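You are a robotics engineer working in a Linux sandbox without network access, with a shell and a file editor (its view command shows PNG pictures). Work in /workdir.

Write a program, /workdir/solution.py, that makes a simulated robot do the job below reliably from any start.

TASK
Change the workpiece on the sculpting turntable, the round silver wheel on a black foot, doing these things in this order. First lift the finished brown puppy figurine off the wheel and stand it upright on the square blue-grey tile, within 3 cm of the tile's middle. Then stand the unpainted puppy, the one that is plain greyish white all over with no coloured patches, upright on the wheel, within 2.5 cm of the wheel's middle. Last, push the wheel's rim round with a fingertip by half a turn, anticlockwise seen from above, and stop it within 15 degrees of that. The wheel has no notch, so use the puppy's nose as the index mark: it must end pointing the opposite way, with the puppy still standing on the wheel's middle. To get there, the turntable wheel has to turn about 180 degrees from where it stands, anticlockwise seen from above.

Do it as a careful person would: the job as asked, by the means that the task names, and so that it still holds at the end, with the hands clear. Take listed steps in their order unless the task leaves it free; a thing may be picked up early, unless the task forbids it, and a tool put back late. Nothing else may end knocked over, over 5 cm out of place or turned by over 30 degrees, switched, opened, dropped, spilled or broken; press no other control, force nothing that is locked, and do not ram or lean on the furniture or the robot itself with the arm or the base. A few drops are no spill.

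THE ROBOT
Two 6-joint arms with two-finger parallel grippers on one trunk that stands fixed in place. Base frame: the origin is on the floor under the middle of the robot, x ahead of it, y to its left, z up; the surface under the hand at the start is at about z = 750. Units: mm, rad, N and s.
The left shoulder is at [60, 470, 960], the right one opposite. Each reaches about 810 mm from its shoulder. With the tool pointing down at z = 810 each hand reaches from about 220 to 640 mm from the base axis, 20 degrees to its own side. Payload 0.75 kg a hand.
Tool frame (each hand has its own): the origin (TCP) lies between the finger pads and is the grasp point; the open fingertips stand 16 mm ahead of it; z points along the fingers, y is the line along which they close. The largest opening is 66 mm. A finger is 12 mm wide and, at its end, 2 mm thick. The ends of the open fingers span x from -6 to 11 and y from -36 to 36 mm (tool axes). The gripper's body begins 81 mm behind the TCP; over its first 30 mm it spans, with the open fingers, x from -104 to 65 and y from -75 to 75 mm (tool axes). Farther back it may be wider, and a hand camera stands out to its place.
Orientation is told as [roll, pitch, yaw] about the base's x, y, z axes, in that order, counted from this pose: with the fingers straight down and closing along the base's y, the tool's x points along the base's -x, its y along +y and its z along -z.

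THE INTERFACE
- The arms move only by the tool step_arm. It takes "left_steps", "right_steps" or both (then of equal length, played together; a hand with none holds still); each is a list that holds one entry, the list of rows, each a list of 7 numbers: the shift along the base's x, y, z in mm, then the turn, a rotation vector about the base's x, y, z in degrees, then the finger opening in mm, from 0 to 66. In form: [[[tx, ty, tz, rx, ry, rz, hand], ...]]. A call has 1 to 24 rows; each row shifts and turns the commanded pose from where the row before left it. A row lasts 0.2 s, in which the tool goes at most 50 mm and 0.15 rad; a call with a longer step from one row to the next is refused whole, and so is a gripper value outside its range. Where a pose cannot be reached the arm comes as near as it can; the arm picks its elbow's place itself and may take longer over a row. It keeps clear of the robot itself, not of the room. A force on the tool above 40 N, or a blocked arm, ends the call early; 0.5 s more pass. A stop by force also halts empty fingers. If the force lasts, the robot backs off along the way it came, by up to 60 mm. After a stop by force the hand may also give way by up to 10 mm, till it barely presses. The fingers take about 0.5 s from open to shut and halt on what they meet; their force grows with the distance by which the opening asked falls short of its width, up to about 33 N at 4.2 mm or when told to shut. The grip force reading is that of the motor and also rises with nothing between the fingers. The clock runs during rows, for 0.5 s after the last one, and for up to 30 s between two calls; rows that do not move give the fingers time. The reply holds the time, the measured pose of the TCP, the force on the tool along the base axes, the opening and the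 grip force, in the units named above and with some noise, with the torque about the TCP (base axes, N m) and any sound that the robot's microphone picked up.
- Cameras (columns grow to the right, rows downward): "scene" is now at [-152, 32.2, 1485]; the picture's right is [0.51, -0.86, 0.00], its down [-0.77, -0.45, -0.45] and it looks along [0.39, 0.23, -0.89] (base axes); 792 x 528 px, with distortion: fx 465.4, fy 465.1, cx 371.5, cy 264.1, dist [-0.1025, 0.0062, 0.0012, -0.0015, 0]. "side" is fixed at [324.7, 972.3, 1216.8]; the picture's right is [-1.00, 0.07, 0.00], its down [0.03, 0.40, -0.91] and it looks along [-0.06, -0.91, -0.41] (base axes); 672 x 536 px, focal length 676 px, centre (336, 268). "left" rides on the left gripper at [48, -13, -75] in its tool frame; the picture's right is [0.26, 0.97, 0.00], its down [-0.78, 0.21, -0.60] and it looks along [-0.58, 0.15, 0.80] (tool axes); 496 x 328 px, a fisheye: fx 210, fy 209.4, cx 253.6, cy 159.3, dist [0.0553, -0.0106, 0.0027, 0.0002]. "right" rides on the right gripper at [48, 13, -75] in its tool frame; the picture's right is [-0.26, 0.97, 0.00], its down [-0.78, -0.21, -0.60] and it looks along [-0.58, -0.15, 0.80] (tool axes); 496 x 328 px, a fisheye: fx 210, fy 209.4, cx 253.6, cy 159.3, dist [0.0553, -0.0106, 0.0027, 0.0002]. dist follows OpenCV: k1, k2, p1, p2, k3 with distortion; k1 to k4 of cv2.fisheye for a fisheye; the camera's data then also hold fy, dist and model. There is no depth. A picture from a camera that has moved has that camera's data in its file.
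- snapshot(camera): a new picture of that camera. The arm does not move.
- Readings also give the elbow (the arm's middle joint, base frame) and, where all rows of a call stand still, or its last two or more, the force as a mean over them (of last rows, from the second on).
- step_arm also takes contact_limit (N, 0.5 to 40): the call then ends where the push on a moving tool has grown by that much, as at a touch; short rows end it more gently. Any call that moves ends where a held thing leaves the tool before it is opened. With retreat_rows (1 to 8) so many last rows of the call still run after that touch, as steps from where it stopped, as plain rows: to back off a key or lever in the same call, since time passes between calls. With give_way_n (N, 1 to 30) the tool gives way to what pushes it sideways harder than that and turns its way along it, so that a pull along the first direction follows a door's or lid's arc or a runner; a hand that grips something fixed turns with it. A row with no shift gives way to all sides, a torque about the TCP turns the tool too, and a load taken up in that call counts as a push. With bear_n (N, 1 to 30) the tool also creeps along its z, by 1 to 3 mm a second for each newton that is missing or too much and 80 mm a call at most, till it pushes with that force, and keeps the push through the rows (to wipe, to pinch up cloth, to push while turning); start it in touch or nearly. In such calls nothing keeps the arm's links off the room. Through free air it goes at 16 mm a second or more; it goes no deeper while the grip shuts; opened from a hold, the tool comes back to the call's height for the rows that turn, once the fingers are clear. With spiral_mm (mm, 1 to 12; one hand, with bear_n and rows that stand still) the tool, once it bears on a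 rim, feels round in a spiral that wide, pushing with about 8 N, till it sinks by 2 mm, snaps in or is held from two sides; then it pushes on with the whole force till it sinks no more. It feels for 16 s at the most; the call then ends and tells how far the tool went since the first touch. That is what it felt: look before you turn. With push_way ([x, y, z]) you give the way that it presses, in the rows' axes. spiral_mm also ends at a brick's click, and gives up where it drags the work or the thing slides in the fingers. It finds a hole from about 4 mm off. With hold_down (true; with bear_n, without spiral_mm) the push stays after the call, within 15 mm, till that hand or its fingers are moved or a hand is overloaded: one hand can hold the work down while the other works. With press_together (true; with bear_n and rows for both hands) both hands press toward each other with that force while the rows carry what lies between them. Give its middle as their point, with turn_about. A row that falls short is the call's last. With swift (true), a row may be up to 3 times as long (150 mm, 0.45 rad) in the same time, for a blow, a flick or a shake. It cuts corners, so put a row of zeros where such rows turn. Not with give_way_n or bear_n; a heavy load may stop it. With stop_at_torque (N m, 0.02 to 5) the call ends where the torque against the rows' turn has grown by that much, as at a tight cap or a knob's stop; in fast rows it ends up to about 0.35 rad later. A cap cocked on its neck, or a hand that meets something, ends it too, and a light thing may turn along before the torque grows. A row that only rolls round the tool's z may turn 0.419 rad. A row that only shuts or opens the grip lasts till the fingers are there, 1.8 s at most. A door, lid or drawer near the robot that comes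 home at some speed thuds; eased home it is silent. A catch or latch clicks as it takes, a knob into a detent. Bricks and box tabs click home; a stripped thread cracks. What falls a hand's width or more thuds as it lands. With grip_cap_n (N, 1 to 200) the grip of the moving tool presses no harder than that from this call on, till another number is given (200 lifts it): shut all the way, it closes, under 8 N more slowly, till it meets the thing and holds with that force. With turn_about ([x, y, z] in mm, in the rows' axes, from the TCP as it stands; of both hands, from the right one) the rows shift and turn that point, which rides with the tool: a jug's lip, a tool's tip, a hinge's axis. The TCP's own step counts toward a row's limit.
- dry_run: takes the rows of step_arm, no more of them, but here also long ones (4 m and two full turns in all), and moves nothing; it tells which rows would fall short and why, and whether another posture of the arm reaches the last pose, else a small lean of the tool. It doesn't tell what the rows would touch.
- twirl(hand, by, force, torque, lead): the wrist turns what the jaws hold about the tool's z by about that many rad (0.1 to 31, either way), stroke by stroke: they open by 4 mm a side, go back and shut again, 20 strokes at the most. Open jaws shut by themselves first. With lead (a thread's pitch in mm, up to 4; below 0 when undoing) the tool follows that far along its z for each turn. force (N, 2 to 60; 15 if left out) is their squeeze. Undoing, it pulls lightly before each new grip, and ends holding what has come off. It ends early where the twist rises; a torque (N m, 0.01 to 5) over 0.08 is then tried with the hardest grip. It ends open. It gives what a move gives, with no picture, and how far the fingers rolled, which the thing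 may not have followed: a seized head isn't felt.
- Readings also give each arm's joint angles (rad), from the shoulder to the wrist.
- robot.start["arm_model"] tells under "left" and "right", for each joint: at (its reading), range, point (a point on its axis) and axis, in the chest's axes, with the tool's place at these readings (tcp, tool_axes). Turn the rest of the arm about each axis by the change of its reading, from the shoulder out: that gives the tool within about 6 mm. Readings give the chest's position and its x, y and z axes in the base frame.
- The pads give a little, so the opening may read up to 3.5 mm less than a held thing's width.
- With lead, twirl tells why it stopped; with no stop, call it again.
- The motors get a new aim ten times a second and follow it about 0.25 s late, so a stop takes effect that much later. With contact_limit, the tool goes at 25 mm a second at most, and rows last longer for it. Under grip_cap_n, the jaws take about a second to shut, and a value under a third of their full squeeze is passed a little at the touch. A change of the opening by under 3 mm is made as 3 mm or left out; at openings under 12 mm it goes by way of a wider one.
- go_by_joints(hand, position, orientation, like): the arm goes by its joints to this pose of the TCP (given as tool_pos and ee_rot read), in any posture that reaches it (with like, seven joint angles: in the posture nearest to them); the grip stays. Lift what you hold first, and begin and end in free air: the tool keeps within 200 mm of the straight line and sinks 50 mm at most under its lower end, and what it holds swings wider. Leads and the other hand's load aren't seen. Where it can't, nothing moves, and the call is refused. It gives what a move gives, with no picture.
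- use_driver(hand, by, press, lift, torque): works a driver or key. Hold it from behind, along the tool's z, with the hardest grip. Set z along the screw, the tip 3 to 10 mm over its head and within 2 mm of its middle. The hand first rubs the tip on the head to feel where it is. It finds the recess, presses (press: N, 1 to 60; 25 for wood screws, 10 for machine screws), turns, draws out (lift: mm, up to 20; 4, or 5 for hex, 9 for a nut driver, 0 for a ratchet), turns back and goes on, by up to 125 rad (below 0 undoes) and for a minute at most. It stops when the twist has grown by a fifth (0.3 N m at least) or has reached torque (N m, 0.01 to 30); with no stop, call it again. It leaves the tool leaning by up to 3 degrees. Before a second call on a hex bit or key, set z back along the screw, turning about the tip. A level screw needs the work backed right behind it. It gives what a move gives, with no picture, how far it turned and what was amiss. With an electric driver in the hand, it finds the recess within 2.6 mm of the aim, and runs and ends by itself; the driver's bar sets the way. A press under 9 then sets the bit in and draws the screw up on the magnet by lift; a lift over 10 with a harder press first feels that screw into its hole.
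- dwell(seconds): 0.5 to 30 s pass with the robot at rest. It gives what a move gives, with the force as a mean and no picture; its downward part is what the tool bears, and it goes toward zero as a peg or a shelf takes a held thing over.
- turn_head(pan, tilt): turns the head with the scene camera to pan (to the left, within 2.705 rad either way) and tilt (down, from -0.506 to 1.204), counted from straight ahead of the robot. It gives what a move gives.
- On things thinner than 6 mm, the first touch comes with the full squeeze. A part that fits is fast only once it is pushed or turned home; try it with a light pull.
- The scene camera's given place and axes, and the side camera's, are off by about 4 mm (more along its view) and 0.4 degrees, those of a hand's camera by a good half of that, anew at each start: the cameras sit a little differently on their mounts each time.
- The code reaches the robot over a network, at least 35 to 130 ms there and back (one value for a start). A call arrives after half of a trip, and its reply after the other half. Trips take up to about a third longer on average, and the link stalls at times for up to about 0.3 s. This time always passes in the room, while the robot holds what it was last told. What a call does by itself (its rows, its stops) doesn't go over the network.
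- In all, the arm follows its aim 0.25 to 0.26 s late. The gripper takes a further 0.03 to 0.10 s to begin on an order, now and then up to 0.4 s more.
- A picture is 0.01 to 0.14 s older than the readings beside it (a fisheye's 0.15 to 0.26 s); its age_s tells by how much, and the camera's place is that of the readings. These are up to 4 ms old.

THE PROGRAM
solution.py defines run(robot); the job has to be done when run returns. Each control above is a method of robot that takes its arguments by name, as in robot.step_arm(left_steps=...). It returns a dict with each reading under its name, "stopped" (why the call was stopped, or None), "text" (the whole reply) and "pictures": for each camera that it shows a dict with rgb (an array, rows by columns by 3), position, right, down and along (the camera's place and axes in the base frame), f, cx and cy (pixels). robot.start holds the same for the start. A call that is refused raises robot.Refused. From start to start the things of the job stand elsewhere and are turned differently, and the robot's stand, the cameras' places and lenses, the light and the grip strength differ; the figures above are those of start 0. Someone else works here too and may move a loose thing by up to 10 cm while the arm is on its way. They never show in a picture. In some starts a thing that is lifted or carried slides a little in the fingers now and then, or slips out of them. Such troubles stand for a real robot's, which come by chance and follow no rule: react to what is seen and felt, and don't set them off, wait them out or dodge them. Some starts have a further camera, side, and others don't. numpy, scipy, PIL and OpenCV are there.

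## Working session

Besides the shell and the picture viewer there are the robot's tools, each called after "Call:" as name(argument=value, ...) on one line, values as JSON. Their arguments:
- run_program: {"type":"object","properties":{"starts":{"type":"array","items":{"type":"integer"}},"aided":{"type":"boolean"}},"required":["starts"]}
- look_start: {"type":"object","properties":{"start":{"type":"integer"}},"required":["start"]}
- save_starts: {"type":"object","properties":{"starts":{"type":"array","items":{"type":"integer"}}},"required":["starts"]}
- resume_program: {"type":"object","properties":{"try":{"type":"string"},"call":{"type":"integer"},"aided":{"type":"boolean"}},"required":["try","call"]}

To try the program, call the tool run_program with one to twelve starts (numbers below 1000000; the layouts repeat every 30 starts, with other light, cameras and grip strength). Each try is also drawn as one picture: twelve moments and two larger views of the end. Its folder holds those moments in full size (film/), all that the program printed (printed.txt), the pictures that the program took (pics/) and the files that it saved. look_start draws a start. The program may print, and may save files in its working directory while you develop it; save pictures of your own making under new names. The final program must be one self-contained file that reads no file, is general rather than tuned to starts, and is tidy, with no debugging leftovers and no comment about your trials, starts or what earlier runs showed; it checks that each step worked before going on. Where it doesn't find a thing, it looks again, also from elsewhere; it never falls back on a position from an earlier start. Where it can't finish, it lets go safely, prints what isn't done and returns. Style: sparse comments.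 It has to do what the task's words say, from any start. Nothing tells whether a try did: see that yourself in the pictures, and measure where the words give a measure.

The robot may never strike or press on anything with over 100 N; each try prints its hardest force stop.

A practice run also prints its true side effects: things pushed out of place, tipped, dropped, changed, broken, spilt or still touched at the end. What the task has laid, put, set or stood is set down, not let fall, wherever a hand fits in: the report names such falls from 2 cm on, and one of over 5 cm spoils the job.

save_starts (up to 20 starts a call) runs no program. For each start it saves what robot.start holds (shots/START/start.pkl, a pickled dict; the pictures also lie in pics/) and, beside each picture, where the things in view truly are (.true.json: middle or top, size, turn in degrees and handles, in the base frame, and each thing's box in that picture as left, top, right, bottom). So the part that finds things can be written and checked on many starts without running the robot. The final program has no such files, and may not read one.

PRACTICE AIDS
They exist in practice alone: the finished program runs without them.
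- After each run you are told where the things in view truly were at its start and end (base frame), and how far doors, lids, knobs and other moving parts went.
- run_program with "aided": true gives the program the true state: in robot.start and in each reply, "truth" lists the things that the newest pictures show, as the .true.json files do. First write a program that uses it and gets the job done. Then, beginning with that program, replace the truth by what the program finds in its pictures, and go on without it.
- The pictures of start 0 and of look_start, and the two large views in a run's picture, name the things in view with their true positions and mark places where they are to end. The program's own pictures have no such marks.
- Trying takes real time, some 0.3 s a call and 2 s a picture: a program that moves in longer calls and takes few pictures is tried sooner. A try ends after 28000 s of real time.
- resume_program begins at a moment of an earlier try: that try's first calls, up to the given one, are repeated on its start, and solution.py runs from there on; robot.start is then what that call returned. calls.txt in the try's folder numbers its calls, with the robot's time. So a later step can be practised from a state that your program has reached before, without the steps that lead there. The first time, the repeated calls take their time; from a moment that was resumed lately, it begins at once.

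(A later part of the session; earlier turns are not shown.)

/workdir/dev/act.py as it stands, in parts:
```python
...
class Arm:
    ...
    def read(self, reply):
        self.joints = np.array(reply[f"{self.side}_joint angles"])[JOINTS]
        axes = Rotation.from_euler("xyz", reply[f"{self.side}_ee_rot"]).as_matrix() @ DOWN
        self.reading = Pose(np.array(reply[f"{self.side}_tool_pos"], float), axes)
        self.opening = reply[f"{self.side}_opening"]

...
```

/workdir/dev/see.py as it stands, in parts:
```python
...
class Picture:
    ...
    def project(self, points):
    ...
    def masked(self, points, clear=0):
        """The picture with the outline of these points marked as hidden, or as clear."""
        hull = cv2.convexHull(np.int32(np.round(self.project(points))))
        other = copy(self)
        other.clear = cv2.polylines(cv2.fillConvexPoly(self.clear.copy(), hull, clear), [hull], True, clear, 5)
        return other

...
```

```bash
cd /workdir/dev; cat act.py
```

```text
class Unfinished(Exception):
    """The job cannot go on."""


class Setback(Exception):
    """A step went wrong and is to be tried again."""


def leaning(yaw, lean):
    """Tool axes with the fingers leaning from straight down toward that bearing, closing across it."""
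    return turn("yz", [-lean, yaw]) @ DOWN


def standing(point, heading):
    return Pose(point - PUPPY_FOOT * UP, turn("z", heading))


class Arm:
    """One arm, steered by where its hand truly is as far as the calibration tells."""

    def __init__(self, robot, side):
        self.robot, self.side = robot, side
        model = robot.start["arm_model"][side]
        chest = pose_of(robot.start["chest position"], robot.start["chest axes"])
        self.rest, points, axes = (np.array(model[key])[JOINTS] for key in ("at", "point", "axis"))
        self.points, self.axes = chest.at(points), unit(axes) @ chest.axes.T
        self.tool = chest @ pose_of(model["tcp"], model["tool_axes"])
        self.shoulder = self.points[1]
        self.offsets, self.calibrated, self.grip = np.zeros(6), False, OPEN
        self.read(robot.start)
        self.aim = self.reading
        data = robot.start["pictures"][side]
        self.mount = fit_mount(data, self.reading.inverse() @ camera_pose(data), self.opening)

    def read(self, reply):
        self.joints = np.array(reply[f"{self.side}_joint angles"])[JOINTS]
        axes = Rotation.from_euler("xyz", reply[f"{self.side}_ee_rot"]).as_matrix() @ DOWN
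        self.reading = Pose(np.array(reply[f"{self.side}_tool_pos"], float), axes)
        self.opening = reply[f"{self.side}_opening"]

    def forward(self, joints):
        pose = self.tool
        for point, axis, angle in reversed(list(zip(self.points, self.axes, np.degrees(joints - self.rest)))):
            spin = rotation(axis * angle)
            pose = Pose(point - spin @ point, spin) @ pose
        return pose

    def inverse(self, pose):
        upper, fore = np.linalg.norm(self.points[[2, 4]] - self.points[[1, 2]], axis=1)

        def triangle(tool):
            w = tool.backed(WRIST).origin - self.shoulder
            d = min(np.linalg.norm(w), upper + fore - 1)
            rise = np.arcsin(unit(w)[2]) + np.arccos((upper ** 2 + d ** 2 - fore ** 2) / (2 * upper * d))
            elbow = np.arccos((upper ** 2 + fore ** 2 - d ** 2) / (2 * upper * fore))
            return np.array([np.arctan2(w[1], w[0]), rise, elbow])

        arm = self.rest[:3] + triangle(self.tool) - triangle(pose)
        straight = self.forward(np.r_[arm, 0, 0, 0])
        return np.r_[arm, Rotation.from_matrix(straight.axes.T @ pose.axes).as_euler("ZYZ") * [-1, 1, -1]]

    def within_reach(self, pose):
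        """The pose drawn in toward the shoulder as far as needed."""
        w = pose.backed(WRIST).origin - self.shoulder
        excess = np.hypot(w[0], w[1]) - np.sqrt(REACH ** 2 - w[2] ** 2)
        return pose.shifted(-max(excess, 0) * direction(bearing(w)))

    def outward(self, point):
        return bearing(point - self.shoulder)

    def strain(self, pose):
        """How awkward the pose is for this arm; infinite where it cannot take it."""
        stretch = np.linalg.norm(pose.backed(WRIST).origin - self.shoulder)
        if not 180 < stretch < REACH + 6:
            return np.inf
        roll, bend, spin = np.abs(np.degrees(self.inverse(pose)[3:]))
        if roll > 120 or spin > 160 or not 18 < bend < 118:
            return np.inf
        return (max(stretch - 545, 0) / 12) ** 2 + (roll / 45) ** 2 + (spin / 60) ** 2 + (max(40 - bend, 0) / 8) ** 2

    def motion(self, joints, change):
        """How the hand moves when the joints turn on by these angles."""
        return self.forward(joints + change) @ self.forward(joints).inverse()

    @property
    def pose(self):
        return self.motion(self.joints, self.offsets) @ self.reading

    def picture(self):
        """The hand camera's picture. The fingers are masked by their shape: what they hold looks as dark."""
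        hand = self.pose
        picture = Picture(self.robot.snapshot(camera=self.side)["pictures"][self.side], hand @ self.mount)
        picture = picture.masked(hand.at(BETWEEN_FINGERS), clear=1)
        for finger in finger_outlines(self.opening):
            picture = picture.masked(hand.at(finger))
        return picture

    def fit_offsets(self, sightings, wheel):
        """Fits the joints' offsets so that all sightings show one level wheel; gives its middle and the worst miss."""
        def misses(x):
            tops = [self.motion(joints, x[:6]) @ top for joints, top in sightings]
            each = [np.r_[top.origin - [*x[6:], WHEEL_Z], 1.5 * np.degrees(top.axes[:2, 2])] for top in tops]
            return np.r_[np.ravel(each), 0.6 * x[:6] / LIKELY_OFFSETS, 0.1 * (x[6:] - wheel[:2])]

        fit = least_squares(misses, np.r_[self.offsets, wheel[:2]])
        self.offsets = fit.x[:6]
        return np.r_[fit.x[6:], WHEEL_Z], np.abs(fit.fun[:-8]).max()

    def play(self, aims, speed=25.0, **options):
        """Moves the aim through these poses at so many mm a row, then lets the arm come to rest."""
        rows = []
        for aim in aims:
            step = self.aim.to(aim)
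            count = int(max(np.linalg.norm(step[:3]) / speed, np.linalg.norm(step[3:]) / 8)) + 1
            rows += [[*map(float, step / count), self.grip]] * count
            self.aim = aim
        rows += [[0.0] * 6 + [self.grip]] * 2
        for first in range(0, len(rows), 24):
            reply = self.robot.step_arm(**{f"{self.side}_steps": [rows[first:first + 24]]}, **options)
            self.read(reply)
            if reply["stopped"] or "out of reach" in reply["text"]:
                self.aim = self.reading
                raise Setback(reply["stopped"] or "a pose was out of reach")

    def set_grip(self, opening, force=GRIP_N):
        self.grip = float(opening)
        self.play([self.aim], grip_cap_n=force)

    def reach(self, target, tolerance=1.5, speed=20.0):
        """Goes straight to the target and takes up what the soft joints fall short."""
        for _ in range(5):
            miss = self.pose.to(target)
            if 0 < miss[2] < 3:
                miss[2] = 0
            if np.linalg.norm(miss[:3]) < tolerance and np.linalg.norm(miss[3:]) < tolerance:
                return
            self.play([self.aim.moved(miss)], speed)

    def raised(self, pose, height):
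        """The pose lifted by the shoulder joint alone; its friction then cannot make the hand drag sideways."""
        return self.motion(self.joints, np.array([0, -height / apart(pose.origin, self.shoulder), 0, 0, 0, 0])) @ pose

    def lift(self, height):
        self.play([self.raised(self.aim, height)], 12)

    def rise(self, height):
        for _ in range(3):
            missing = height - self.pose.origin[2]
            if missing > 8:
                self.play([self.aim.shifted(UP * (missing + 10))], 40)

    def aloft(self, pose, height):
        """The pose, no lower than the height and with the hand's body above all that is on the table."""
        height = max(height, CLUTTER_Z - (HAND_BODY @ pose.axes[2]).min())
        return self.within_reach(pose.shifted(UP * max(height - pose.origin[2], 0)))

    def travel(self, target, height=CLEAR_Z, tolerance=4.0):
        """Goes up to the height, across with the wrist turning the way that its joints allow, and down."""
        target = self.within_reach(target)
        step = self.pose.to(target)
        if np.linalg.norm(step[:2]) > 25 or np.linalg.norm(step[3:]) > 20:
            self.rise(self.aloft(self.pose, height).origin[2])
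            start, end = self.pose, self.aloft(target, height)
            first, last = self.inverse(start), self.inverse(end)
            count = int(max(np.linalg.norm(end.origin - start.origin) / 24, np.abs(last - first).max() / 0.1)) + 2
            aims = []
            for share in np.arange(1, count + 1) / count:
                axes = self.forward(first + share * (last - first)).axes
                pose = self.aloft(Pose(start.origin + share * (end.origin - start.origin) + 8 * UP, axes), height)
                aims.append(self.forward(self.inverse(pose) - self.offsets))
            self.play(aims, 40)
        self.reach(target, tolerance)

    def touch_down(self, target):
        """Sinks in small steps toward the target until the hand stays behind its aim, resting on something."""
        self.reach(self.raised(target, 12), 2.5, speed=10)
        behind = -SHOULDER_PLAY
        for _ in range(40):
            height = self.pose.origin[2] - target.origin[2]
            self.lift(-2)
            sunk = height - (self.pose.origin[2] - target.origin[2])
            behind = 0 if sunk > 1 else behind + 2 - sunk
            if behind > (5 if height < 4 else 11):
                return
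            if height < -12:
                break
        raise Setback("the hand met no surface")

    def let_go(self, opening):
        """Eases the press and the grip first, so that the fingers do not flick what they hold."""
        self.lift(0.6 * SHOULDER_PLAY)
        self.set_grip(0, force=3)
        self.set_grip(min(self.opening + 5, opening))
        self.set_grip(opening)
        self.lift(SHOULDER_PLAY + 8)

    def park(self):
        self.rise(CLEAR_Z)
        self.grip = OPEN
        self.travel(Pose(self.shoulder + [270, -0.1 * self.shoulder[1], 25], DOWN), tolerance=25)


class Job:
    def __init__(self, robot):
        self.robot = robot
        self.arms = [Arm(robot, side) for side in ("left", "right")]
        self.wheel = self.tile = None
        self.puppies = {BROWN: None, WHITE: None}
        self.turned = 0.0  # how far the wheel has gone round
        self.first_nose = None  # where the nose pointed before that
        self.mark = None  # at the last look: the turn, the nose, the wheel's middle as the puppy sees it

    def goal(self, puppy):
        return self.tile if puppy == BROWN else self.wheel

    def level(self, point):
        if apart(point, self.wheel) < WHEEL_R:
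            return self.wheel[2]
        return TILE_Z if apart(point, self.tile) < TILE_HALF + 5 else TABLE_Z

    def heading_error(self, puppy, heading):
        """Once it has stood on the wheel, the unpainted puppy must keep in step with it."""
        if puppy == BROWN or self.first_nose is None:
            return 0.0
        return abs(wrap(heading - self.first_nose - self.turned))

    def at_goal(self, puppy):
        pose = self.puppies[puppy]
        if pose is None or pose.tilt > 10 or self.heading_error(puppy, pose.heading) > 10:
            return False
        return apart(pose.origin, self.goal(puppy)) < (18 if puppy == BROWN else 14)

    # Looking

    def views(self):
        """Pictures of the table, first by the head and then from above by each hand."""
        for arm in self.arms:
            arm.park()
        for pan, tilt in ((0, 0.92), (0.3, 1.0), (-0.3, 1.0)):
            self.robot.turn_head(pan=pan, tilt=tilt)
            yield Picture(self.robot.snapshot(camera="scene")["pictures"]["scene"])
        for arm in self.arms:
            for x, share in ((290, 0.7), (290, 0.15), (420, 0.3), (420, 0.8)):
                above = np.array([x, share * arm.shoulder[1], CLEAR_Z + 50])
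                arm.travel(Pose(above, leaning(0.5 * arm.outward(above), 0)), tolerance=15)
                yield arm.picture()
            arm.park()

    def survey(self):
        """Finds the wheel, the tile and both puppies afresh."""
        wheel = tile = None
        missing = [BROWN, WHITE]
        for picture in self.views():
            wheel = find_wheel(picture) if wheel is None else wheel
            tile = find_tile(picture) if tile is None else tile
            if wheel is None or tile is None:
                continue
            self.wheel, self.tile = wheel, tile
            for puppy in list(missing):
                last = self.puppies[puppy]
                pose = last and self.search(picture, puppy, last.origin, 45)
                pose = pose or self.search(picture, puppy, WORK_MIDDLE, WORK_HALF)
                if pose:
                    self.puppies[puppy] = pose
                    missing.remove(puppy)
            if not missing:
                return self.read_mark()
        lost = "wheel" if wheel is None else "tile" if tile is None else missing[0]
        raise Unfinished(f"the {lost} is nowhere to be seen")

    def search(self, picture, puppy, near, reach):
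        """The pose of a puppy that stands or lies within reach of a point, or None."""
        best, found = LIKELY[puppy], None
        areas = [(np.r_[near[:2], TABLE_Z], reach)]
        if np.all(np.abs(near[:2] - self.wheel[:2]) < np.add(reach, WHEEL_R)):
            areas.insert(0, (self.wheel, WHEEL_R))
        for upright in (True, False):
            for middle, half in areas:
                _, pose = match_puppy(picture, puppy, middle, half, upright)
                if pose and abs(self.level(pose.origin) - middle[2]) < 10:
                    match, pose = fit_puppy(picture, puppy, pose, self.level(pose.origin), upright)
                    if match > best:
                        best, found = match, pose
                if best > SURE[puppy]:
                    return found
        return found

    def watch(self, picture, puppy):
        """Updates a puppy's pose from a close picture."""
        last = self.puppies[puppy]
        match, pose = fit_puppy(picture, puppy, last, self.level(last.origin), last.tilt < 10)
        pose = pose if match > SURE[puppy] else self.search(picture, puppy, last.origin, 45)
        if pose is None:
            raise Setback(f"the {puppy} is not where it was")
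        self.puppies[puppy] = pose
        return pose

    def read_mark(self):
        """Takes the wheel's turn from the nose, unless the puppy has shifted on the wheel since the last look."""
        pose = self.puppies[WHITE]
        if pose.tilt > 10 or apart(pose.origin, self.wheel) > WHEEL_R:
            self.mark = None
            return
        middle = pose.inverse().at(self.wheel)
        if self.mark and apart(middle, self.mark[2]) < 7:
            self.turned = self.mark[0] + wrap(pose.heading - self.mark[1])
        if self.first_nose is None and self.at_goal(BROWN):
            self.first_nose = pose.heading
        self.mark = self.turned, pose.heading, middle

    def sight_wheel(self, picture):
        top = fit_wheel(picture, self.wheel)
        if top is None:
            near = find_wheel(picture, self.wheel)
            top = None if near is None else fit_wheel(picture, near)
        return top

    def sight_goal(self, picture, puppy):
        """Updates the goal from a close picture; False if that does not show it."""
        if puppy == BROWN:
            tile = find_tile(picture, self.tile)
            self.tile = self.tile if tile is None else tile
            return tile is not None
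        top = self.sight_wheel(picture)
        self.wheel = top.origin if top else self.wheel
        return bool(top)

    def over_wheel(self, arm, yaw=0, lean=20, distance=70):
        return Pose(self.wheel + 35 * UP, leaning(arm.outward(self.wheel) + yaw, lean)).backed(distance)

    def take_up(self, arm):
        """Gives the arm the room and, once, calibrates it on the wheel, which it sees from several sides."""
        for other in self.arms:
            if other is not arm:
                other.park()
        if arm.calibrated:
            return
        sightings, told = [], self.wheel
        for view in WHEEL_VIEWS:
            arm.travel(self.over_wheel(arm, *view), tolerance=12)
            top = self.sight_wheel(arm.picture())
            if top:
                sightings.append((arm.joints, arm.reading @ arm.pose.inverse() @ top))
                self.wheel, miss = arm.fit_offsets(sightings, told)
                if miss > 5 or apart(self.wheel, told) > 25:
                    break
        else:
            arm.calibrated = len(sightings) >= 4
        if not arm.calibrated:
            arm.offsets = np.zeros(6)
            raise Setback("the views of the wheel do not agree")

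    # Planning

    def crowding(self, hand, puppy, opening):
        """How near the hand comes to the table, the stand, the wheel and the other puppy; infinite at a touch."""
        posts = [(self.wheel, WHEEL_R, self.wheel[2])]
        posts += [(pose.origin, 26, pose.origin[2] + 30) for name, pose in self.puppies.items() if name != puppy]
        cost = 0
        for points, least, wanted in ((finger_outlines(opening).reshape(-1, 3), 0, 12), (HAND_BODY, 3, 30)):
            x, y, z = hand.at(points).T
            gaps = [z - TABLE_Z, np.maximum(x - STAND_X, z - STAND_Z)]
            gaps += [np.maximum(np.hypot(x - at[0], y - at[1]) - radius, z - top) for at, radius, top in posts]
            gap = np.min(gaps)
            cost += np.inf if gap < least else 30 * (max(wanted - gap, 0) / (wanted - least)) ** 2
        return cost

    def pose_cost(self, arm, hand, puppy, opening):
        cost = self.crowding(hand, puppy, opening)
        if cost < np.inf:
            lean = np.degrees(np.arcsin(-hand.axes[2, 0]))
            cost += arm.strain(hand) + ((lean - 20) / 15) ** 2
        return cost

    def grasps(self, puppy):
        """Ways to take the head between the pads: the hand's pose, the opening and a cost."""
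        pose = self.puppies[puppy]
        head = pose.at(FIGURINE.centres[0])
        yaws = pose.heading + np.arange(0, 360, 90) if pose.tilt < 10 else bearing(pose.axes[:, 2]) + np.array([0, 180])
        for yaw in yaws:
            by_ears = abs(direction(yaw + 90) @ pose.axes[:, 1])
            opening = AJAR + (OPEN - AJAR) * by_ears
            for lean in range(-30, 56, 5):
                axes = leaning(yaw, lean)
                hand = Pose(head - axes @ PAD, axes)
                low = self.level(head) + 4 - hand.at(finger_outlines(opening))[..., 2].min()
                yield hand.backed(max(low, 0) / np.cos(np.radians(lean))), opening, 25 * by_ears

    def placing(self, arm, puppy, held):
        """The cost and the heading of the best way to stand the puppy, held like this, on its goal."""
        options = []
        for heading in (self.first_nose or 0) + self.turned + np.arange(0, 360, 15):
            hand = standing(self.goal(puppy), heading) @ held.inverse()
            options.append((self.pose_cost(arm, hand, puppy, OPEN) + 5 * self.heading_error(puppy, heading), heading))
        return min(options)

    def plan(self, puppy):
        """The arm, the hand's pose and the opening for taking the puppy to its goal."""
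        options = []
        for arm in self.arms:
            for hand, opening, cost in self.grasps(puppy):
                cost += self.pose_cost(arm, hand, puppy, opening)
                if cost < np.inf:
                    cost += self.placing(arm, puppy, hand.inverse() @ self.puppies[puppy])[0]
                    near = np.linalg.norm(arm.pose.to(hand.backed(HOVER))) < 25
                    options.append((cost - 3 * near, arm, hand, opening))
        cost, *plan = min(options, key=lambda option: option[0], default=(np.inf,))
        if cost == np.inf:
            raise Unfinished(f"no hand can take the {puppy} from where it is")
        return plan

    # Doing

    def pick(self, puppy):
        """Grips the puppy; gives the arm and the puppy's pose in its hand."""
        seen = False
        for _ in range(5):
            arm, hand, opening = self.plan(puppy)
            if seen and np.linalg.norm(arm.pose.to(arm.within_reach(hand.backed(HOVER)))) < 25:
                break
            self.take_up(arm)
            arm.grip = opening
            arm.travel(hand.backed(HOVER))
            seen = self.watch(arm.picture(), puppy)
        else:
            raise Setback(f"the {puppy} keeps changing its place")
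        grasp = self.puppies[puppy].inverse() @ hand
        for distance in (35, 0):
            arm.reach((self.puppies[puppy] @ grasp).backed(distance))
            before = self.puppies[puppy]
            if np.linalg.norm(before.to(self.watch(arm.picture(), puppy))) > 12:
                raise Setback(f"the {puppy} has been moved")
        arm.reach(self.puppies[puppy] @ grasp)
        held = arm.pose.inverse() @ self.puppies[puppy]
        arm.set_grip(0)
        return arm, held

    def hold(self, arm, puppy, picture, held):
        """The puppy's pose in the hand now, for it may have slid."""
        if arm.opening < EMPTY:
            raise Setback(f"the {puppy} is not in the hand")
        match, pose = fit_puppy(picture, puppy, arm.pose @ held, rounds=12)
        return arm.pose.inverse() @ pose if match > LIKELY[puppy] - 0.1 else held

    def carry(self, arm, puppy, held):
        """Brings the puppy over its goal; gives its pose in the hand and the pose in which it is to stand."""
        arm.lift(SHOULDER_PLAY + 12)
        arm.rise(CARRY_Z)
        held = self.hold(arm, puppy, arm.picture(), held)
        extra = 0
        for _ in range(6):
            cost, heading = self.placing(arm, puppy, held)
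            if cost == np.inf:
                raise Setback(f"the {puppy} cannot be stood on its goal like this")
            goal = self.goal(puppy)
            hand = standing(goal, heading) @ held.inverse()
            arm.travel(hand.shifted(UP * (CARRY_Z - hand.origin[2] + extra)), CARRY_Z)
            picture = arm.picture()
            held = self.hold(arm, puppy, picture, held)
            if not self.sight_goal(picture.masked((arm.pose @ held).at(FIGURINE.skin)), puppy):
                extra += 45
            elif apart(goal, self.goal(puppy)) < 20:
                return held, standing(self.goal(puppy), heading)
            else:
                extra = 0
        raise Setback(f"the goal of the {puppy} is not where it was")

    def set_down(self, arm, puppy, held, pose):
        arm.travel((pose @ held.inverse()).shifted(22 * UP), CARRY_Z, 3)
        held = self.hold(arm, puppy, arm.picture(), held)
        arm.touch_down(pose @ held.inverse())
        self.puppies[puppy] = pose
        arm.let_go(OPEN)

    def transfer(self, puppy):
        self.mark = None
        arm, held = self.pick(puppy)
        try:
            self.set_down(arm, puppy, *self.carry(arm, puppy, held))
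        except Setback:
            if arm.grip == 0 and arm.opening > EMPTY:
                arm.rise(CARRY_Z)
                self.set_down(arm, puppy, held, self.puppies[puppy])
            raise

    def stroke(self, arm, angle):
        """Pushes the rim round with the shut fingers' tip, ending on the side that faces the shoulder."""
        outward = arm.outward(self.wheel)
        axes = leaning(outward, 20)
        sweep = angle + STROKE_LAG * np.sign(angle)
        tips = self.wheel - RIM_PATH_R * direction(outward + np.linspace(-sweep, 0, int(abs(sweep) / 5) + 2))
        path = [Pose(tip - axes @ FINGERTIP, axes) for tip in tips]
        arm.reach(path[0].shifted(UP * (CLEAR_Z - 15 - path[0].origin[2])), 6)
        arm.set_grip(0)
        arm.reach(path[0].shifted(25 * UP), 6)
        arm.touch_down(path[0])
        start = arm.aim
        arm.play([start.moved(path[0].to(pose)) for pose in path[1:]])
        self.turned += angle
        arm.lift(SHOULDER_PLAY + 20)
        arm.rise(CLEAR_Z - 15)

    def turn_wheel(self):
        arm = min(self.arms, key=lambda arm: apart(arm.shoulder, self.wheel))
        self.take_up(arm)
        for _ in range(8):
            arm.grip = OPEN
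            arm.travel(self.over_wheel(arm))
            picture = arm.picture()
            if not self.sight_goal(picture, WHITE):
                raise Setback("the wheel is not where it was")
            self.watch(picture, WHITE)
            self.read_mark()
            left = HALF_TURN - self.turned
            if abs(left) < 4 or not self.at_goal(WHITE):
                return
            self.stroke(arm, left / np.ceil(abs(left) / LONGEST_STROKE))
        raise Unfinished("the wheel does not follow the finger")

    def to_do(self):
        """The steps that are not done, in their order."""
        steps = [("stand the brown puppy on the tile", self.at_goal(BROWN), lambda: self.transfer(BROWN)),
                 ("stand the unpainted puppy on the wheel", self.at_goal(WHITE), lambda: self.transfer(WHITE)),
                 ("push the wheel round by half a turn", abs(HALF_TURN - self.turned) < 8, self.turn_wheel)]
        return [(name, step) for name, done, step in steps if not done]

    def run(self):
        try:
            for _ in range(16):
                try:
                    self.survey()
                    if not self.to_do():
                        return print("Done.")
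                    self.to_do()[0][1]()
                except (Setback, self.robot.Refused) as setback:
                    print(f"Looking again: {setback}")
            raise Unfinished("too many setbacks")
        except Unfinished as reason:
            print(f"Stopped, as {reason}. Not done: {'; '.join(name for name, _ in self.to_do())}.")


def run(robot):
    Job(robot).run()
```

```bash
cd /workdir/dev; cat dbg.py build.py lg.py t16.py tr.py ev.py; ls /workdir/runs | tail -30
```

```text
import pickle, traceback, time
np.set_printoptions(precision=1, suppress=True, linewidth=250)
LOG, TRUTH, OUT, NOTES, PICS = [], {}, [], [], []
class Spy:
    def __init__(s, robot):
        s.r = robot; s.start = robot.start; s.Refused = robot.Refused; s.note(robot.start)
    def note(s, r):
        for t in r.get('truth', []):
            if 'centre' in t: TRUTH[t['name']] = t
            if 'now' in t and 'wheel' in t['name']: TRUTH['spin'] = t['now']
    def __getattr__(s, name):
        def call(**k):
            r = getattr(s.r, name)(**k); s.note(r); LOG.append((name, '', k, r))
            if r.get('stopped'): say('   STOP', r['stopped'])
            return r
        return call
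_print = print
def say(*a): OUT.append(' '.join(['[%d]' % len(LOG), *map(str, a)]))
def print(*a): say('>>>', *a); NOTES.append('[%d] ' % len(LOG) + ' '.join(map(str, a)))
def tp(puppy): return TRUTH.get(puppy + ' figurine')
def cmp(puppy, pose):
    t = tp(puppy)
    if pose is None: return 'None, true %s' % (t and (t['centre'], t['yaw'], t['tilt']),)
    if t is None: return '%s h %.0f tilt %.0f' % (pose.origin, pose.heading, pose.tilt)
    return 'true %s tilt %s err %s dh %.1f mytilt %.1f' % (t['centre'], t['tilt'], pose.at(np.array([0, 0, -2.4])) - t['centre'], wrap(pose.heading - t['yaw'] + 90), pose.tilt)
def spy(cls, name, after):
    f = getattr(cls, name) if cls else globals()[name]
    def g(*a, **k):
        try: r = f(*a, **k)
        except Exception as e:
            say('  !', name, type(e).__name__, e); raise
        after(r, *a, **k); return r
    setattr(cls, name, g) if cls else globals().__setitem__(name, g)
LAST = {'m': []}
def ms():
    m = LAST['m']; LAST['m'] = []
    return 'm %.2f' % m[0] + ('..%.2f(%d)' % (max(m), len(m)) if len(m) > 1 else '') if m else ''
spy(None, 'fit_puppy', lambda r, *a, **k: LAST['m'].append(r[0]))
def werr(j): 
    t = TRUTH.get('turntable wheel'); u = TRUTH.get('grey work tile')
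    return 'wheel err %s tile err %s spin %s turned %.1f' % (t and j.wheel - t['centre'] - [0, 0, 5], u and j.tile - u['centre'] - [0, 0, 3], TRUTH.get('spin'), j.turned) if t else 'wheel %s tile %s turned %.1f' % (j.wheel, j.tile, j.turned)
spy(Job, 'survey', lambda r, j: say('survey', ms(), 'cpu %.0f' % time.process_time(), werr(j), *['\n      %s %s' % (q[0], cmp(q, j.puppies[q])) for q in j.puppies]))
spy(Arm, 'fit_offsets', lambda r, a, s, w: LAST.update(cal=(a.side, len(s), np.degrees(a.offsets), a.mount.origin, 'miss', round(r[1], 1))))
spy(Arm, 'picture', lambda r, a: PICS.append((len(LOG), a.side, (a.pose.origin, a.pose.axes), (a.mount.origin, a.mount.axes), a.opening)))
spy(Job, 'take_up', lambda r, j, a: 'cal' in LAST and say('cal', *LAST.pop('cal'), werr(j)))
spy(Job, 'watch', lambda r, j, pic, p: say('watch', p[0], ms(), cmp(p, r)))
spy(Job, 'hold', lambda r, j, a, p, pic, h: say('hold', p[0], ms(), 'open', a.opening, 'chg', h.to(r), 'head', r.at(FIGURINE.centres[0]), cmp(p, a.pose @ r)))
spy(Job, 'sight_goal', lambda r, j, pic, p: say('goal', r, werr(j)))
def hs(h): return '%s yaw %d lean %d' % (h.origin, wrap(bearing(h.axes[:, 1]) - 90), round(np.degrees(np.arcsin(-h.axes[2, 0]))))
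spy(Job, 'plan', lambda r, j, p: say('plan', r[0].side, hs(r[1]), round(r[2])))
spy(Job, 'pick', lambda r, j, p: say('picked', 'head', r[1].at(FIGURINE.centres[0]), 'open', r[0].opening, cmp(p, j.puppies[p]), 'spin', TRUTH.get('spin')))
spy(Job, 'set_down', lambda r, j, a, p, *k: say('set', cmp(p, j.puppies[p]), 'spin', TRUTH.get('spin')))
spy(Job, 'stroke', lambda r, j, a, angle, *k: say('stroke %.1f' % angle, 'spin', TRUTH.get('spin'), 'F', LOG[-3][3].get(a.side + '_contact_force')))
_td = Arm.touch_down
def td(s, target):
    n = len(LOG)
    try: return _td(s, target)
    finally:
        z = np.array([l[3][s.side + '_tool_pos'][2] for l in LOG[n:]]); z += s.pose.origin[2] - target.origin[2] - z[-1]
        say('touch', s.pose.to(target)[:2], 'z', z, 'Fz', np.array([l[3][s.side + '_contact_force'][2] for l in LOG[n:]])[-5:], 'spin', TRUTH.get('spin'))
Arm.touch_down = td
_run = run
def run(robot):
    try: _run(Spy(robot))
    except Exception: print(traceback.format_exc())
    say('cpu %.0f' % time.process_time())
    open('debug.txt', 'w').write('\n'.join(OUT) + '\n'); _print(*NOTES[-6:], sep='\n')
    pickle.dump((robot.start, LOG), open('log.pkl', 'wb')); pickle.dump(PICS, open('pics.pkl', 'wb'))
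import mk,sys
open('/workdir/solution.py','w').write(mk.source('see.py','act.py',*sys.argv[1:]))
import pickle,glob,numpy as np,cv2,sys
def folder(run,start=None):
    return glob.glob(f'/workdir/runs/{int(run):03d}_start{"*" if start is None else start}')[0]
def load(run,start=None):
    return pickle.load(open(folder(run,start)+'/log.pkl','rb'))
def truth(st):
    return {t['name']:t for t in st['truth'] if 'centre' in t}
def sheet(ims,cols,path,z=1):
    ims=[np.clip(i,0,255).astype(np.uint8) for i in ims]
    h=max(i.shape[0] for i in ims); w=max(i.shape[1] for i in ims)
    ims=[np.pad(i,((0,h-i.shape[0]),(0,w-i.shape[1]),(0,0))) for i in ims]
    while len(ims)%cols: ims.append(ims[0]*0)
    o=np.vstack([np.hstack(ims[k:k+cols]) for k in range(0,len(ims),cols)])
    if z!=1: o=cv2.resize(o,None,fx=z,fy=z,interpolation=cv2.INTER_CUBIC if z>1 else cv2.INTER_AREA)
    cv2.imwrite(path,o[...,::-1])
import sys,lg,mk,numpy as np,cv2,time
S=mk.module('see.py','act.py')
np.set_printoptions(precision=1,suppress=True,linewidth=220)
class R:
    def snapshot(s,camera): return s.rep
ims=[]
for s,calls in ((4,(32,36,39)),(1,(82,86,92)),(0,(37,48,101))):
    st,L=lg.load(7,s); r=R(); r.start=st
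    arms={sd:S.Arm(r,sd) for sd in ('left','right')}
    for i,(n,_,k,rep) in enumerate(L[:135]):
        if n=='step_arm': [a.read(rep) for a in arms.values()]
        if i+1 in calls:
            r.rep=rep; p=arms[k['camera']].picture()
            im=p.rgb.copy(); im[p.clear<.5]=im[p.clear<.5]*.6+[0,0,100]; ims.append(im)
lg.sheet(ims,3,'a.png')
import sys,lg,numpy as np
np.set_printoptions(precision=1,suppress=True,linewidth=220)
st,L=lg.load(sys.argv[1],sys.argv[2]); side=sys.argv[5]
for i in range(int(sys.argv[3]),int(sys.argv[4])):
    n,_,k,r=L[i]
    T={t['name']:t for t in r.get('truth',[]) if 'centre' in t}
    sp=[t['now'] for t in r.get('truth',[]) if 'now' in t]
    if side+'_tool_pos' not in r: print(i+1,n,T.get(sys.argv[6]+' puppy figurine',{}).get('centre')); continue
    rows=k.get(side+'_steps'); s=np.sum(rows[0],0)[:6] if rows else None
    u=T.get(sys.argv[6]+' puppy figurine',{})
    print(i+1,n[:5],s,rows[0][-1][6] if rows else '',r[side+'_tool_pos'],np.degrees(r[side+'_ee_rot']),r[side+'_opening'],'F',r[side+'_contact_force'],'|',u.get('centre'),u.get('yaw'),u.get('tilt'),sp, T.get('turntable wheel',{}).get('centre'))
import lg,numpy as np,sys,glob,re
def events(run,s):
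    st,L=lg.load(run,s); last={}; held={'left':False,'right':False}; out=[]
    for i,(n,_,k,r) in enumerate([('start','',{},st)]+L):
        for side in held:
            if side+'_opening' not in r: continue
            if side+'_steps' in k: held[side]=k[side+'_steps'][0][-1][6]==0 and r[side+'_opening']>10
            if held[side] and r[side+'_finger_force']<8 and k.get('grip_cap_n',18)>10: out.append(f'[{i}] loose grip {side} {r[side+"_finger_force"]} o{r[side+"_opening"]}')
        if r.get('stopped'): out.append(f'[{i}] stop {r["stopped"]}')
        for t in r.get('truth',[]):
            if 'centre' not in t: continue
            c=np.array(t['centre'])
            if t['name'] in last and np.linalg.norm(c-last[t['name']][0])>8:
                d=min(np.linalg.norm(np.array(r.get(sd+'_tool_pos',[0,0,0]))-c) for sd in held)
                if d>45 and 'left_tool_pos' in r: out.append(f'[{last[t["name"]][2]}-{i}] {t["name"]} {last[t["name"]][0]} {last[t["name"]][1]} -> {c} {t.get("yaw")} tilt {t.get("tilt")} hand {d:.0f} t={r["t"]}')
            last[t['name']]=(c,t.get('yaw'),i)
    return out
if __name__=='__main__':
    for f in sorted(glob.glob(f'/workdir/runs/{int(sys.argv[1]):03d}_*')):
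        s=int(f.split('start')[1]); print(s,*events(sys.argv[1],s),sep='\n   ')
002_start3
003_start3
004_start3
005_start10
005_start18
005_start6
006_start3
007_start0
007_start1
007_start10
007_start2
007_start4
007_start5
007_start6
007_start7
007_start8
007_start9
008_start4
009_start4
010_start6
011_start6
```

```bash
cd /workdir/dev; python - <<'E'
s=open('see.py').read()
s=s.replace("hull = cv2.convexHull(np.int32(np.round(self.project(points))))","hull = cv2.convexHull(np.int32(np.round(self.project(points.reshape(-1, 3)))))")
open('see.py','w').write(s)
E
python t16.py; cat mk.py; python build.py dbg.py
```

```text
import pickle,numpy as np,types,sys
NAMES='head body ear ear_tip cheek nose eye bow heart arm foot tail'.split()
def parts_text():
    t=np.array(pickle.load(open('/workdir/dev/parts.pkl','rb'))); t[:,2]-=28
    return '\n'.join('    ('+', '.join(('%.1f'%(v+0.0)) if j not in(6,7) else '%d'%round(v) for j,v in enumerate(r)).replace('-0.0','0.0')+'),  # '+n.replace('_',' ') for r,n in zip(t,NAMES))
def source(*files):
    return '\n\n'.join(open('/workdir/dev/'+f).read() for f in files).replace('#PARTS',parts_text())
def module(*files):
    m=types.ModuleType('S'); sys.modules['S']=m; exec(compile(source(*files),'S','exec'),m.__dict__); return m
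```

View /workdir/dev/a.png

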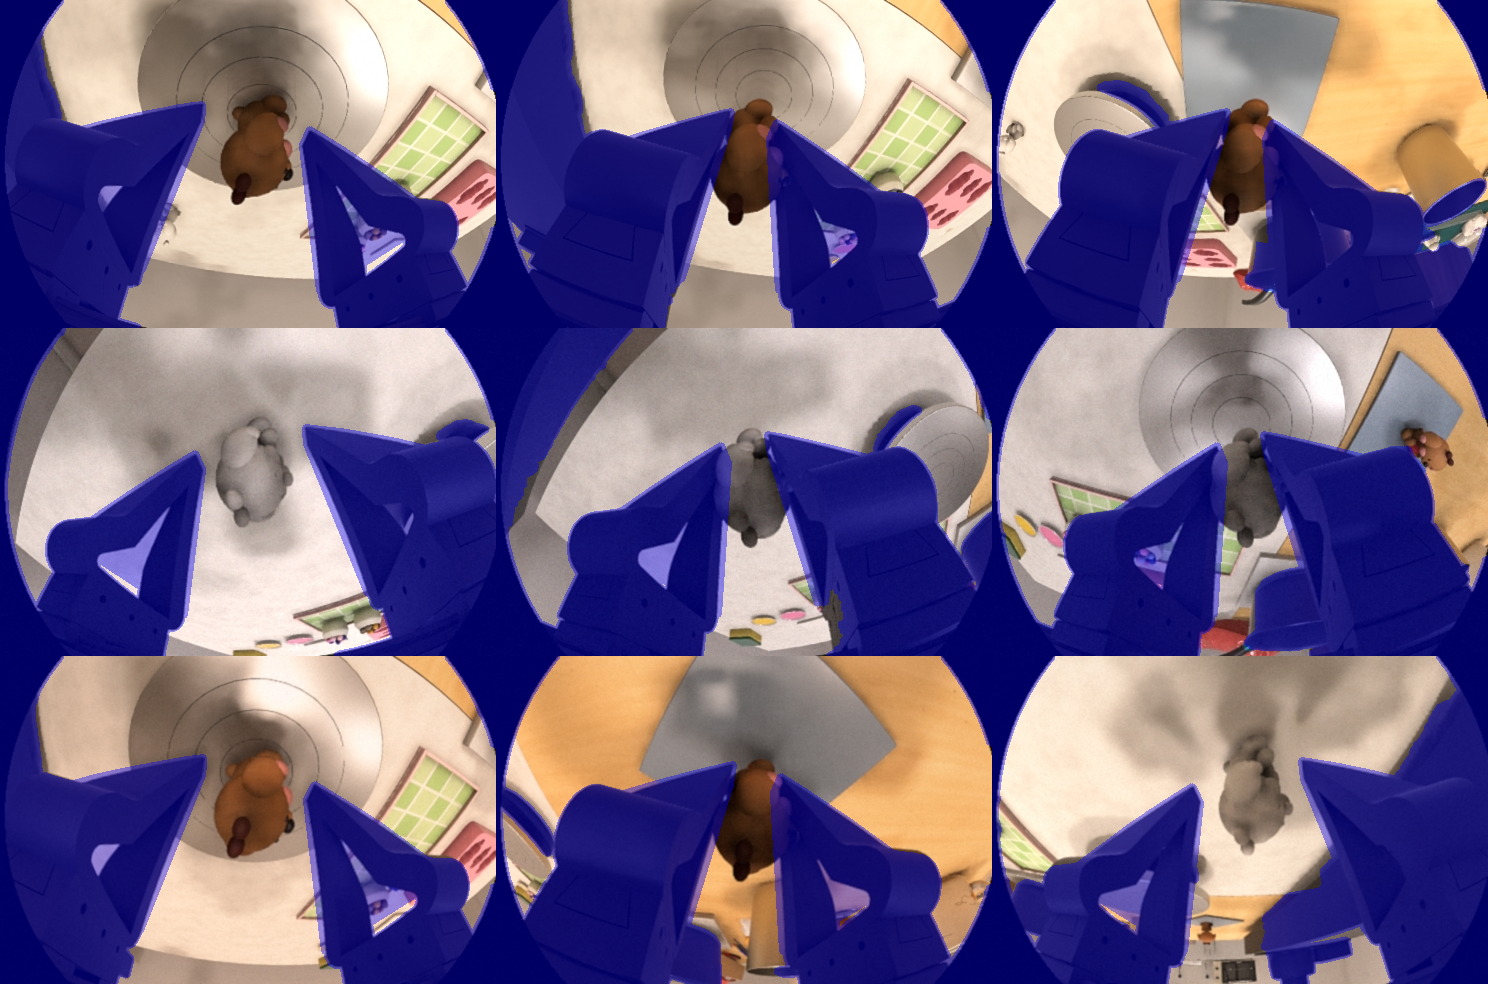

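Call:
run_program(starts=[0,1,4,6], aided=true)

```text
start 0: the program ran to its end; ended at 688 s after 328 calls; force stops 0; side effects: none; picture: runs/012_start0/film.png
truly, at the start (base frame, mm): brown puppy figurine middle [368.0, 50.0, 817.0], turned 90.0 degrees; grey work tile middle [293.0, 374.0, 753.0], turned 52.0 degrees; unpainted puppy figurine middle [276.0, -108.0, 776.0], turned -67.0 degrees; sculpting turntable top [370.0, 50.0, 791.0], turned 90.0 degrees; turntable wheel middle [370.0, 50.0, 786.0], turned to 0.0 degrees (shut 0.0, open 360.0); sculpting turntable middle [370.0, 50.0, 765.0], turned 90.0 degrees; steel tool cup middle [470.0, 405.0, 795.0], turned 90.0 degrees; clay pebble pot middle [569.0, -84.0, 775.0], turned 130.0 degrees; clay flower pot middle [575.0, -140.0, 775.0], turned 90.0 degrees; clay berry pot middle [563.0, -28.0, 775.0], turned 170.0 degrees; checked drying tray middle [560.0, -40.0, 754.0], turned 90.0 degrees; black saucepan middle [705.0, 179.0, 817.0], turned -36.0 degrees; crumpled tissue middle [582.0, 376.0, 760.0]; white tile middle [638.0, 222.0, 755.0], turned 93.0 degrees; pink paint dish middle [645.0, -235.0, 756.0], turned 90.0 degrees; white clay disc middle [598.0, 433.0, 754.0]
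truly, at the end (base frame, mm): brown puppy figurine middle [291.0, 376.0, 782.0], turned 164.0 degrees; grey work tile middle [293.0, 374.0, 753.0], turned 52.0 degrees; unpainted puppy figurine middle [368.0, 51.0, 817.0], turned 53.0 degrees; sculpting turntable top [370.0, 50.0, 791.0], turned -86.0 degrees; turntable wheel middle [370.0, 50.0, 786.0], turned to 184.1 degrees (shut 0.0, open 360.0); steel tool cup middle [470.0, 405.0, 795.0], turned 90.0 degrees; peach clay ball middle [562.0, 510.0, 765.0]; crumpled tissue middle [582.0, 376.0, 760.0]; small wire coil middle [564.0, 508.0, 755.0], turned 90.0 degrees; patterned mug middle [470.0, 663.0, 797.0], turned 150.0 degrees; white clay disc middle [598.0, 433.0, 754.0]; short pink modelling tool middle [644.0, 512.0, 754.0], turned 96.0 degrees; yellow paint dish middle [645.0, -310.0, 756.0], turned 90.0 degrees; long-nose pliers handle middle [624.0, 593.0, 755.0], turned to -0.0 degrees (shut 0.0, open 14.0); clay flower pot middle [575.0, -140.0, 775.0], turned 90.0 degrees; white tile middle [638.0, 222.0, 755.0], turned 93.0 degrees
truly, parts that move: turntable wheel turns from 0 (shut) to 360 (open) degrees: 0 at the start, -0.8 to 184.1 on the way, 184.1 at the end; long-nose pliers handle turns from 0 (shut) to 14 (open) degrees: -0 at the start, -0 to -0 on the way, -0 at the end
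[161] Looking again: the unpainted puppy is not where it was
[182] Looking again: the unpainted puppy is not where it was
[201] Looking again: the unpainted puppy is not where it was
[328] Done.

start 1: the program ran to its end; ended at 428 s after 230 calls; force stops 0; side effects: none; picture: runs/012_start1/film.png
truly, at the start (base frame, mm): brown puppy figurine middle [418.0, -50.0, 817.0], turned 90.0 degrees; grey work tile middle [381.0, 121.0, 753.0], turned -93.0 degrees; unpainted puppy figurine middle [298.0, -178.0, 776.0], turned 161.0 degrees; sculpting turntable top [420.0, -50.0, 791.0], turned 90.0 degrees; turntable wheel middle [420.0, -50.0, 786.0], turned to 0.0 degrees (shut 0.0, open 360.0); sculpting turntable middle [420.0, -50.0, 765.0], turned 90.0 degrees; clay pebble pot middle [619.0, -184.0, 775.0], turned 130.0 degrees; clay berry pot middle [613.0, -128.0, 775.0], turned 170.0 degrees; clay flower pot middle [625.0, -240.0, 775.0], turned 90.0 degrees; checked drying tray middle [610.0, -140.0, 754.0], turned 90.0 degrees; pink paint dish middle [695.0, -335.0, 756.0], turned 90.0 degrees; steel tool cup middle [520.0, 305.0, 795.0], turned 90.0 degrees; yellow paint dish middle [695.0, -410.0, 756.0], turned 90.0 degrees
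truly, at the end (base frame, mm): brown puppy figurine middle [379.0, 121.0, 782.0], turned 60.0 degrees; grey work tile middle [381.0, 121.0, 753.0], turned -93.0 degrees; unpainted puppy figurine middle [422.0, -50.0, 817.0], turned 33.0 degrees; sculpting turntable top [420.0, -50.0, 791.0], turned -89.0 degrees; turntable wheel middle [420.0, -50.0, 786.0], turned to 180.5 degrees (shut 0.0, open 360.0); steel tool cup middle [520.0, 305.0, 795.0], turned 90.0 degrees; patterned mug middle [520.0, 564.0, 797.0], turned 150.0 degrees; peach clay ball middle [612.0, 411.0, 765.0]; small wire coil middle [614.0, 408.0, 755.0], turned 90.0 degrees; yellow clay punch middle [622.0, 478.0, 763.0], turned 90.0 degrees; red clay punch middle [627.0, 466.0, 763.0], turned 90.0 degrees; small clear box middle [625.0, 472.0, 759.0], turned 125.0 degrees; clay flower pot middle [625.0, -240.0, 775.0], turned 90.0 degrees; white clay disc middle [648.0, 333.0, 754.0]; crumpled tissue middle [632.0, 276.0, 760.0]; long-nose pliers handle middle [674.0, 494.0, 755.0], turned to -0.0 degrees (shut 0.0, open 14.0)
truly, parts that move: turntable wheel turns from 0 (shut) to 360 (open) degrees: 0 at the start, -1.9 to 180.5 on the way, 180.5 at the end; long-nose pliers handle turns from 0 (shut) to 14 (open) degrees: -0 at the start, -0 to -0 on the way, -0 at the end
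[230] Done.

start 4: the program ran to its end; ended at 151 s after 78 calls; force stops 0; side effects: none; picture: runs/012_start4/film.png
truly, at the start (base frame, mm): brown puppy figurine middle [368.0, 0.0, 817.0], turned 90.0 degrees; grey work tile middle [343.0, 162.0, 753.0], turned 159.0 degrees; unpainted puppy figurine middle [295.0, -214.0, 776.0], turned -110.0 degrees; sculpting turntable top [370.0, 0.0, 791.0], turned 90.0 degrees; turntable wheel middle [370.0, 0.0, 786.0], turned to 0.0 degrees (shut 0.0, open 360.0); sculpting turntable middle [370.0, 0.0, 765.0], turned 90.0 degrees; clay pebble pot middle [569.0, -134.0, 775.0], turned 130.0 degrees; clay berry pot middle [563.0, -78.0, 775.0], turned 170.0 degrees; clay flower pot middle [575.0, -190.0, 775.0], turned 90.0 degrees; checked drying tray middle [560.0, -90.0, 754.0], turned 90.0 degrees; steel tool cup middle [470.0, 355.0, 795.0], turned 90.0 degrees
truly, at the end (base frame, mm): brown puppy figurine middle [341.0, 161.0, 782.0], turned 152.0 degrees; grey work tile middle [343.0, 162.0, 753.0], turned 159.0 degrees; unpainted puppy figurine middle [295.0, -214.0, 776.0], turned -110.0 degrees; sculpting turntable top [370.0, 0.0, 791.0], turned 87.0 degrees; turntable wheel middle [370.0, 0.0, 786.0], turned to -2.6 degrees (shut 0.0, open 360.0); steel tool cup middle [470.0, 355.0, 795.0], turned 90.0 degrees; patterned mug middle [470.0, 613.0, 797.0], turned 150.0 degrees; peach clay ball middle [562.0, 460.0, 765.0]; small wire coil middle [564.0, 458.0, 755.0], turned 90.0 degrees; yellow clay punch middle [573.0, 528.0, 763.0], turned 90.0 degrees; red clay punch middle [578.0, 516.0, 763.0], turned 90.0 degrees; small clear box middle [575.0, 522.0, 759.0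], turned 125.0 degrees; crumpled tissue middle [582.0, 326.0, 760.0]; white clay disc middle [598.0, 383.0, 754.0]; short pink modelling tool middle [644.0, 462.0, 754.0], turned 96.0 degrees; long-nose pliers handle middle [624.0, 543.0, 755.0], turned to -0.0 degrees (shut 0.0, open 14.0)
truly, parts that move: turntable wheel turns from 0 (shut) to 360 (open) degrees: 0 at the start, -3.4 to 0 on the way, -2.6 at the end; long-nose pliers handle turns from 0 (shut) to 14 (open) degrees: -0 at the start, -0 to -0 on the way, -0 at the end; spray button slides from 0 (shut) to 4 (open) mm: -0 at the start, -0 to -0 on the way, -0 at the end
[71] Looking again: the brown puppy is not where it was
[78] Stopped, as no hand can take the brown puppy from where it is. Not done: stand the brown puppy on the tile; stand the unpainted puppy on the wheel; push the wheel round by half a turn.

start 6: the program ran to its end; ended at 399 s after 234 calls; force stops 0; side effects: none; picture: runs/012_start6/film.png
truly, at the start (base frame, mm): brown puppy figurine middle [368.0, 0.0, 817.0], turned 90.0 degrees; grey work tile middle [272.0, 238.0, 753.0], turned 165.0 degrees; unpainted puppy figurine middle [280.0, -217.0, 776.0], turned 142.0 degrees; sculpting turntable top [370.0, 0.0, 791.0], turned 90.0 degrees; turntable wheel middle [370.0, 0.0, 786.0], turned to 0.0 degrees (shut 0.0, open 360.0); sculpting turntable middle [370.0, 0.0, 765.0], turned 90.0 degrees; clay pebble pot middle [569.0, -134.0, 775.0], turned 130.0 degrees; clay berry pot middle [563.0, -78.0, 775.0], turned 170.0 degrees; clay flower pot middle [575.0, -190.0, 775.0], turned 90.0 degrees; checked drying tray middle [560.0, -90.0, 754.0], turned 90.0 degrees; steel tool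 cup middle [470.0, 355.0, 795.0], turned 90.0 degrees
truly, at the end (base frame, mm): brown puppy figurine middle [274.0, 239.0, 782.0], turned -165.0 degrees; grey work tile middle [272.0, 238.0, 753.0], turned 165.0 degrees; unpainted puppy figurine middle [371.0, 0.0, 817.0], turned -134.0 degrees; sculpting turntable top [370.0, 0.0, 791.0], turned -90.0 degrees; turntable wheel middle [370.0, 0.0, 786.0], turned to 180.3 degrees (shut 0.0, open 360.0); steel tool cup middle [470.0, 355.0, 795.0], turned 90.0 degrees; patterned mug middle [470.0, 613.0, 797.0], turned 150.0 degrees; peach clay ball middle [562.0, 460.0, 765.0]; small wire coil middle [564.0, 458.0, 755.0], turned 90.0 degrees; small clear box middle [575.0, 522.0, 759.0], turned 125.0 degrees; crumpled tissue middle [582.0, 326.0, 760.0]; white clay disc middle [598.0, 383.0, 754.0]; short pink modelling tool middle [644.0, 462.0, 754.0], turned 96.0 degrees; long-nose pliers handle middle [624.0, 543.0, 755.0], turned to -0.0 degrees (shut 0.0, open 14.0); yellow paint dish middle [645.0, -360.0, 756.0], turned 90.0 degrees; clay flower pot middle [575.0, -190.0, 775.0], turned 90.0 degrees
truly, parts that move: turntable wheel turns from 0 (shut) to 360 (open) degrees: 0 at the start, -2.2 to 183.5 on the way, 180.3 at the end; long-nose pliers handle turns from 0 (shut) to 14 (open) degrees: -0 at the start, -0 to -0 on the way, -0 at the end
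[234] Done.
```

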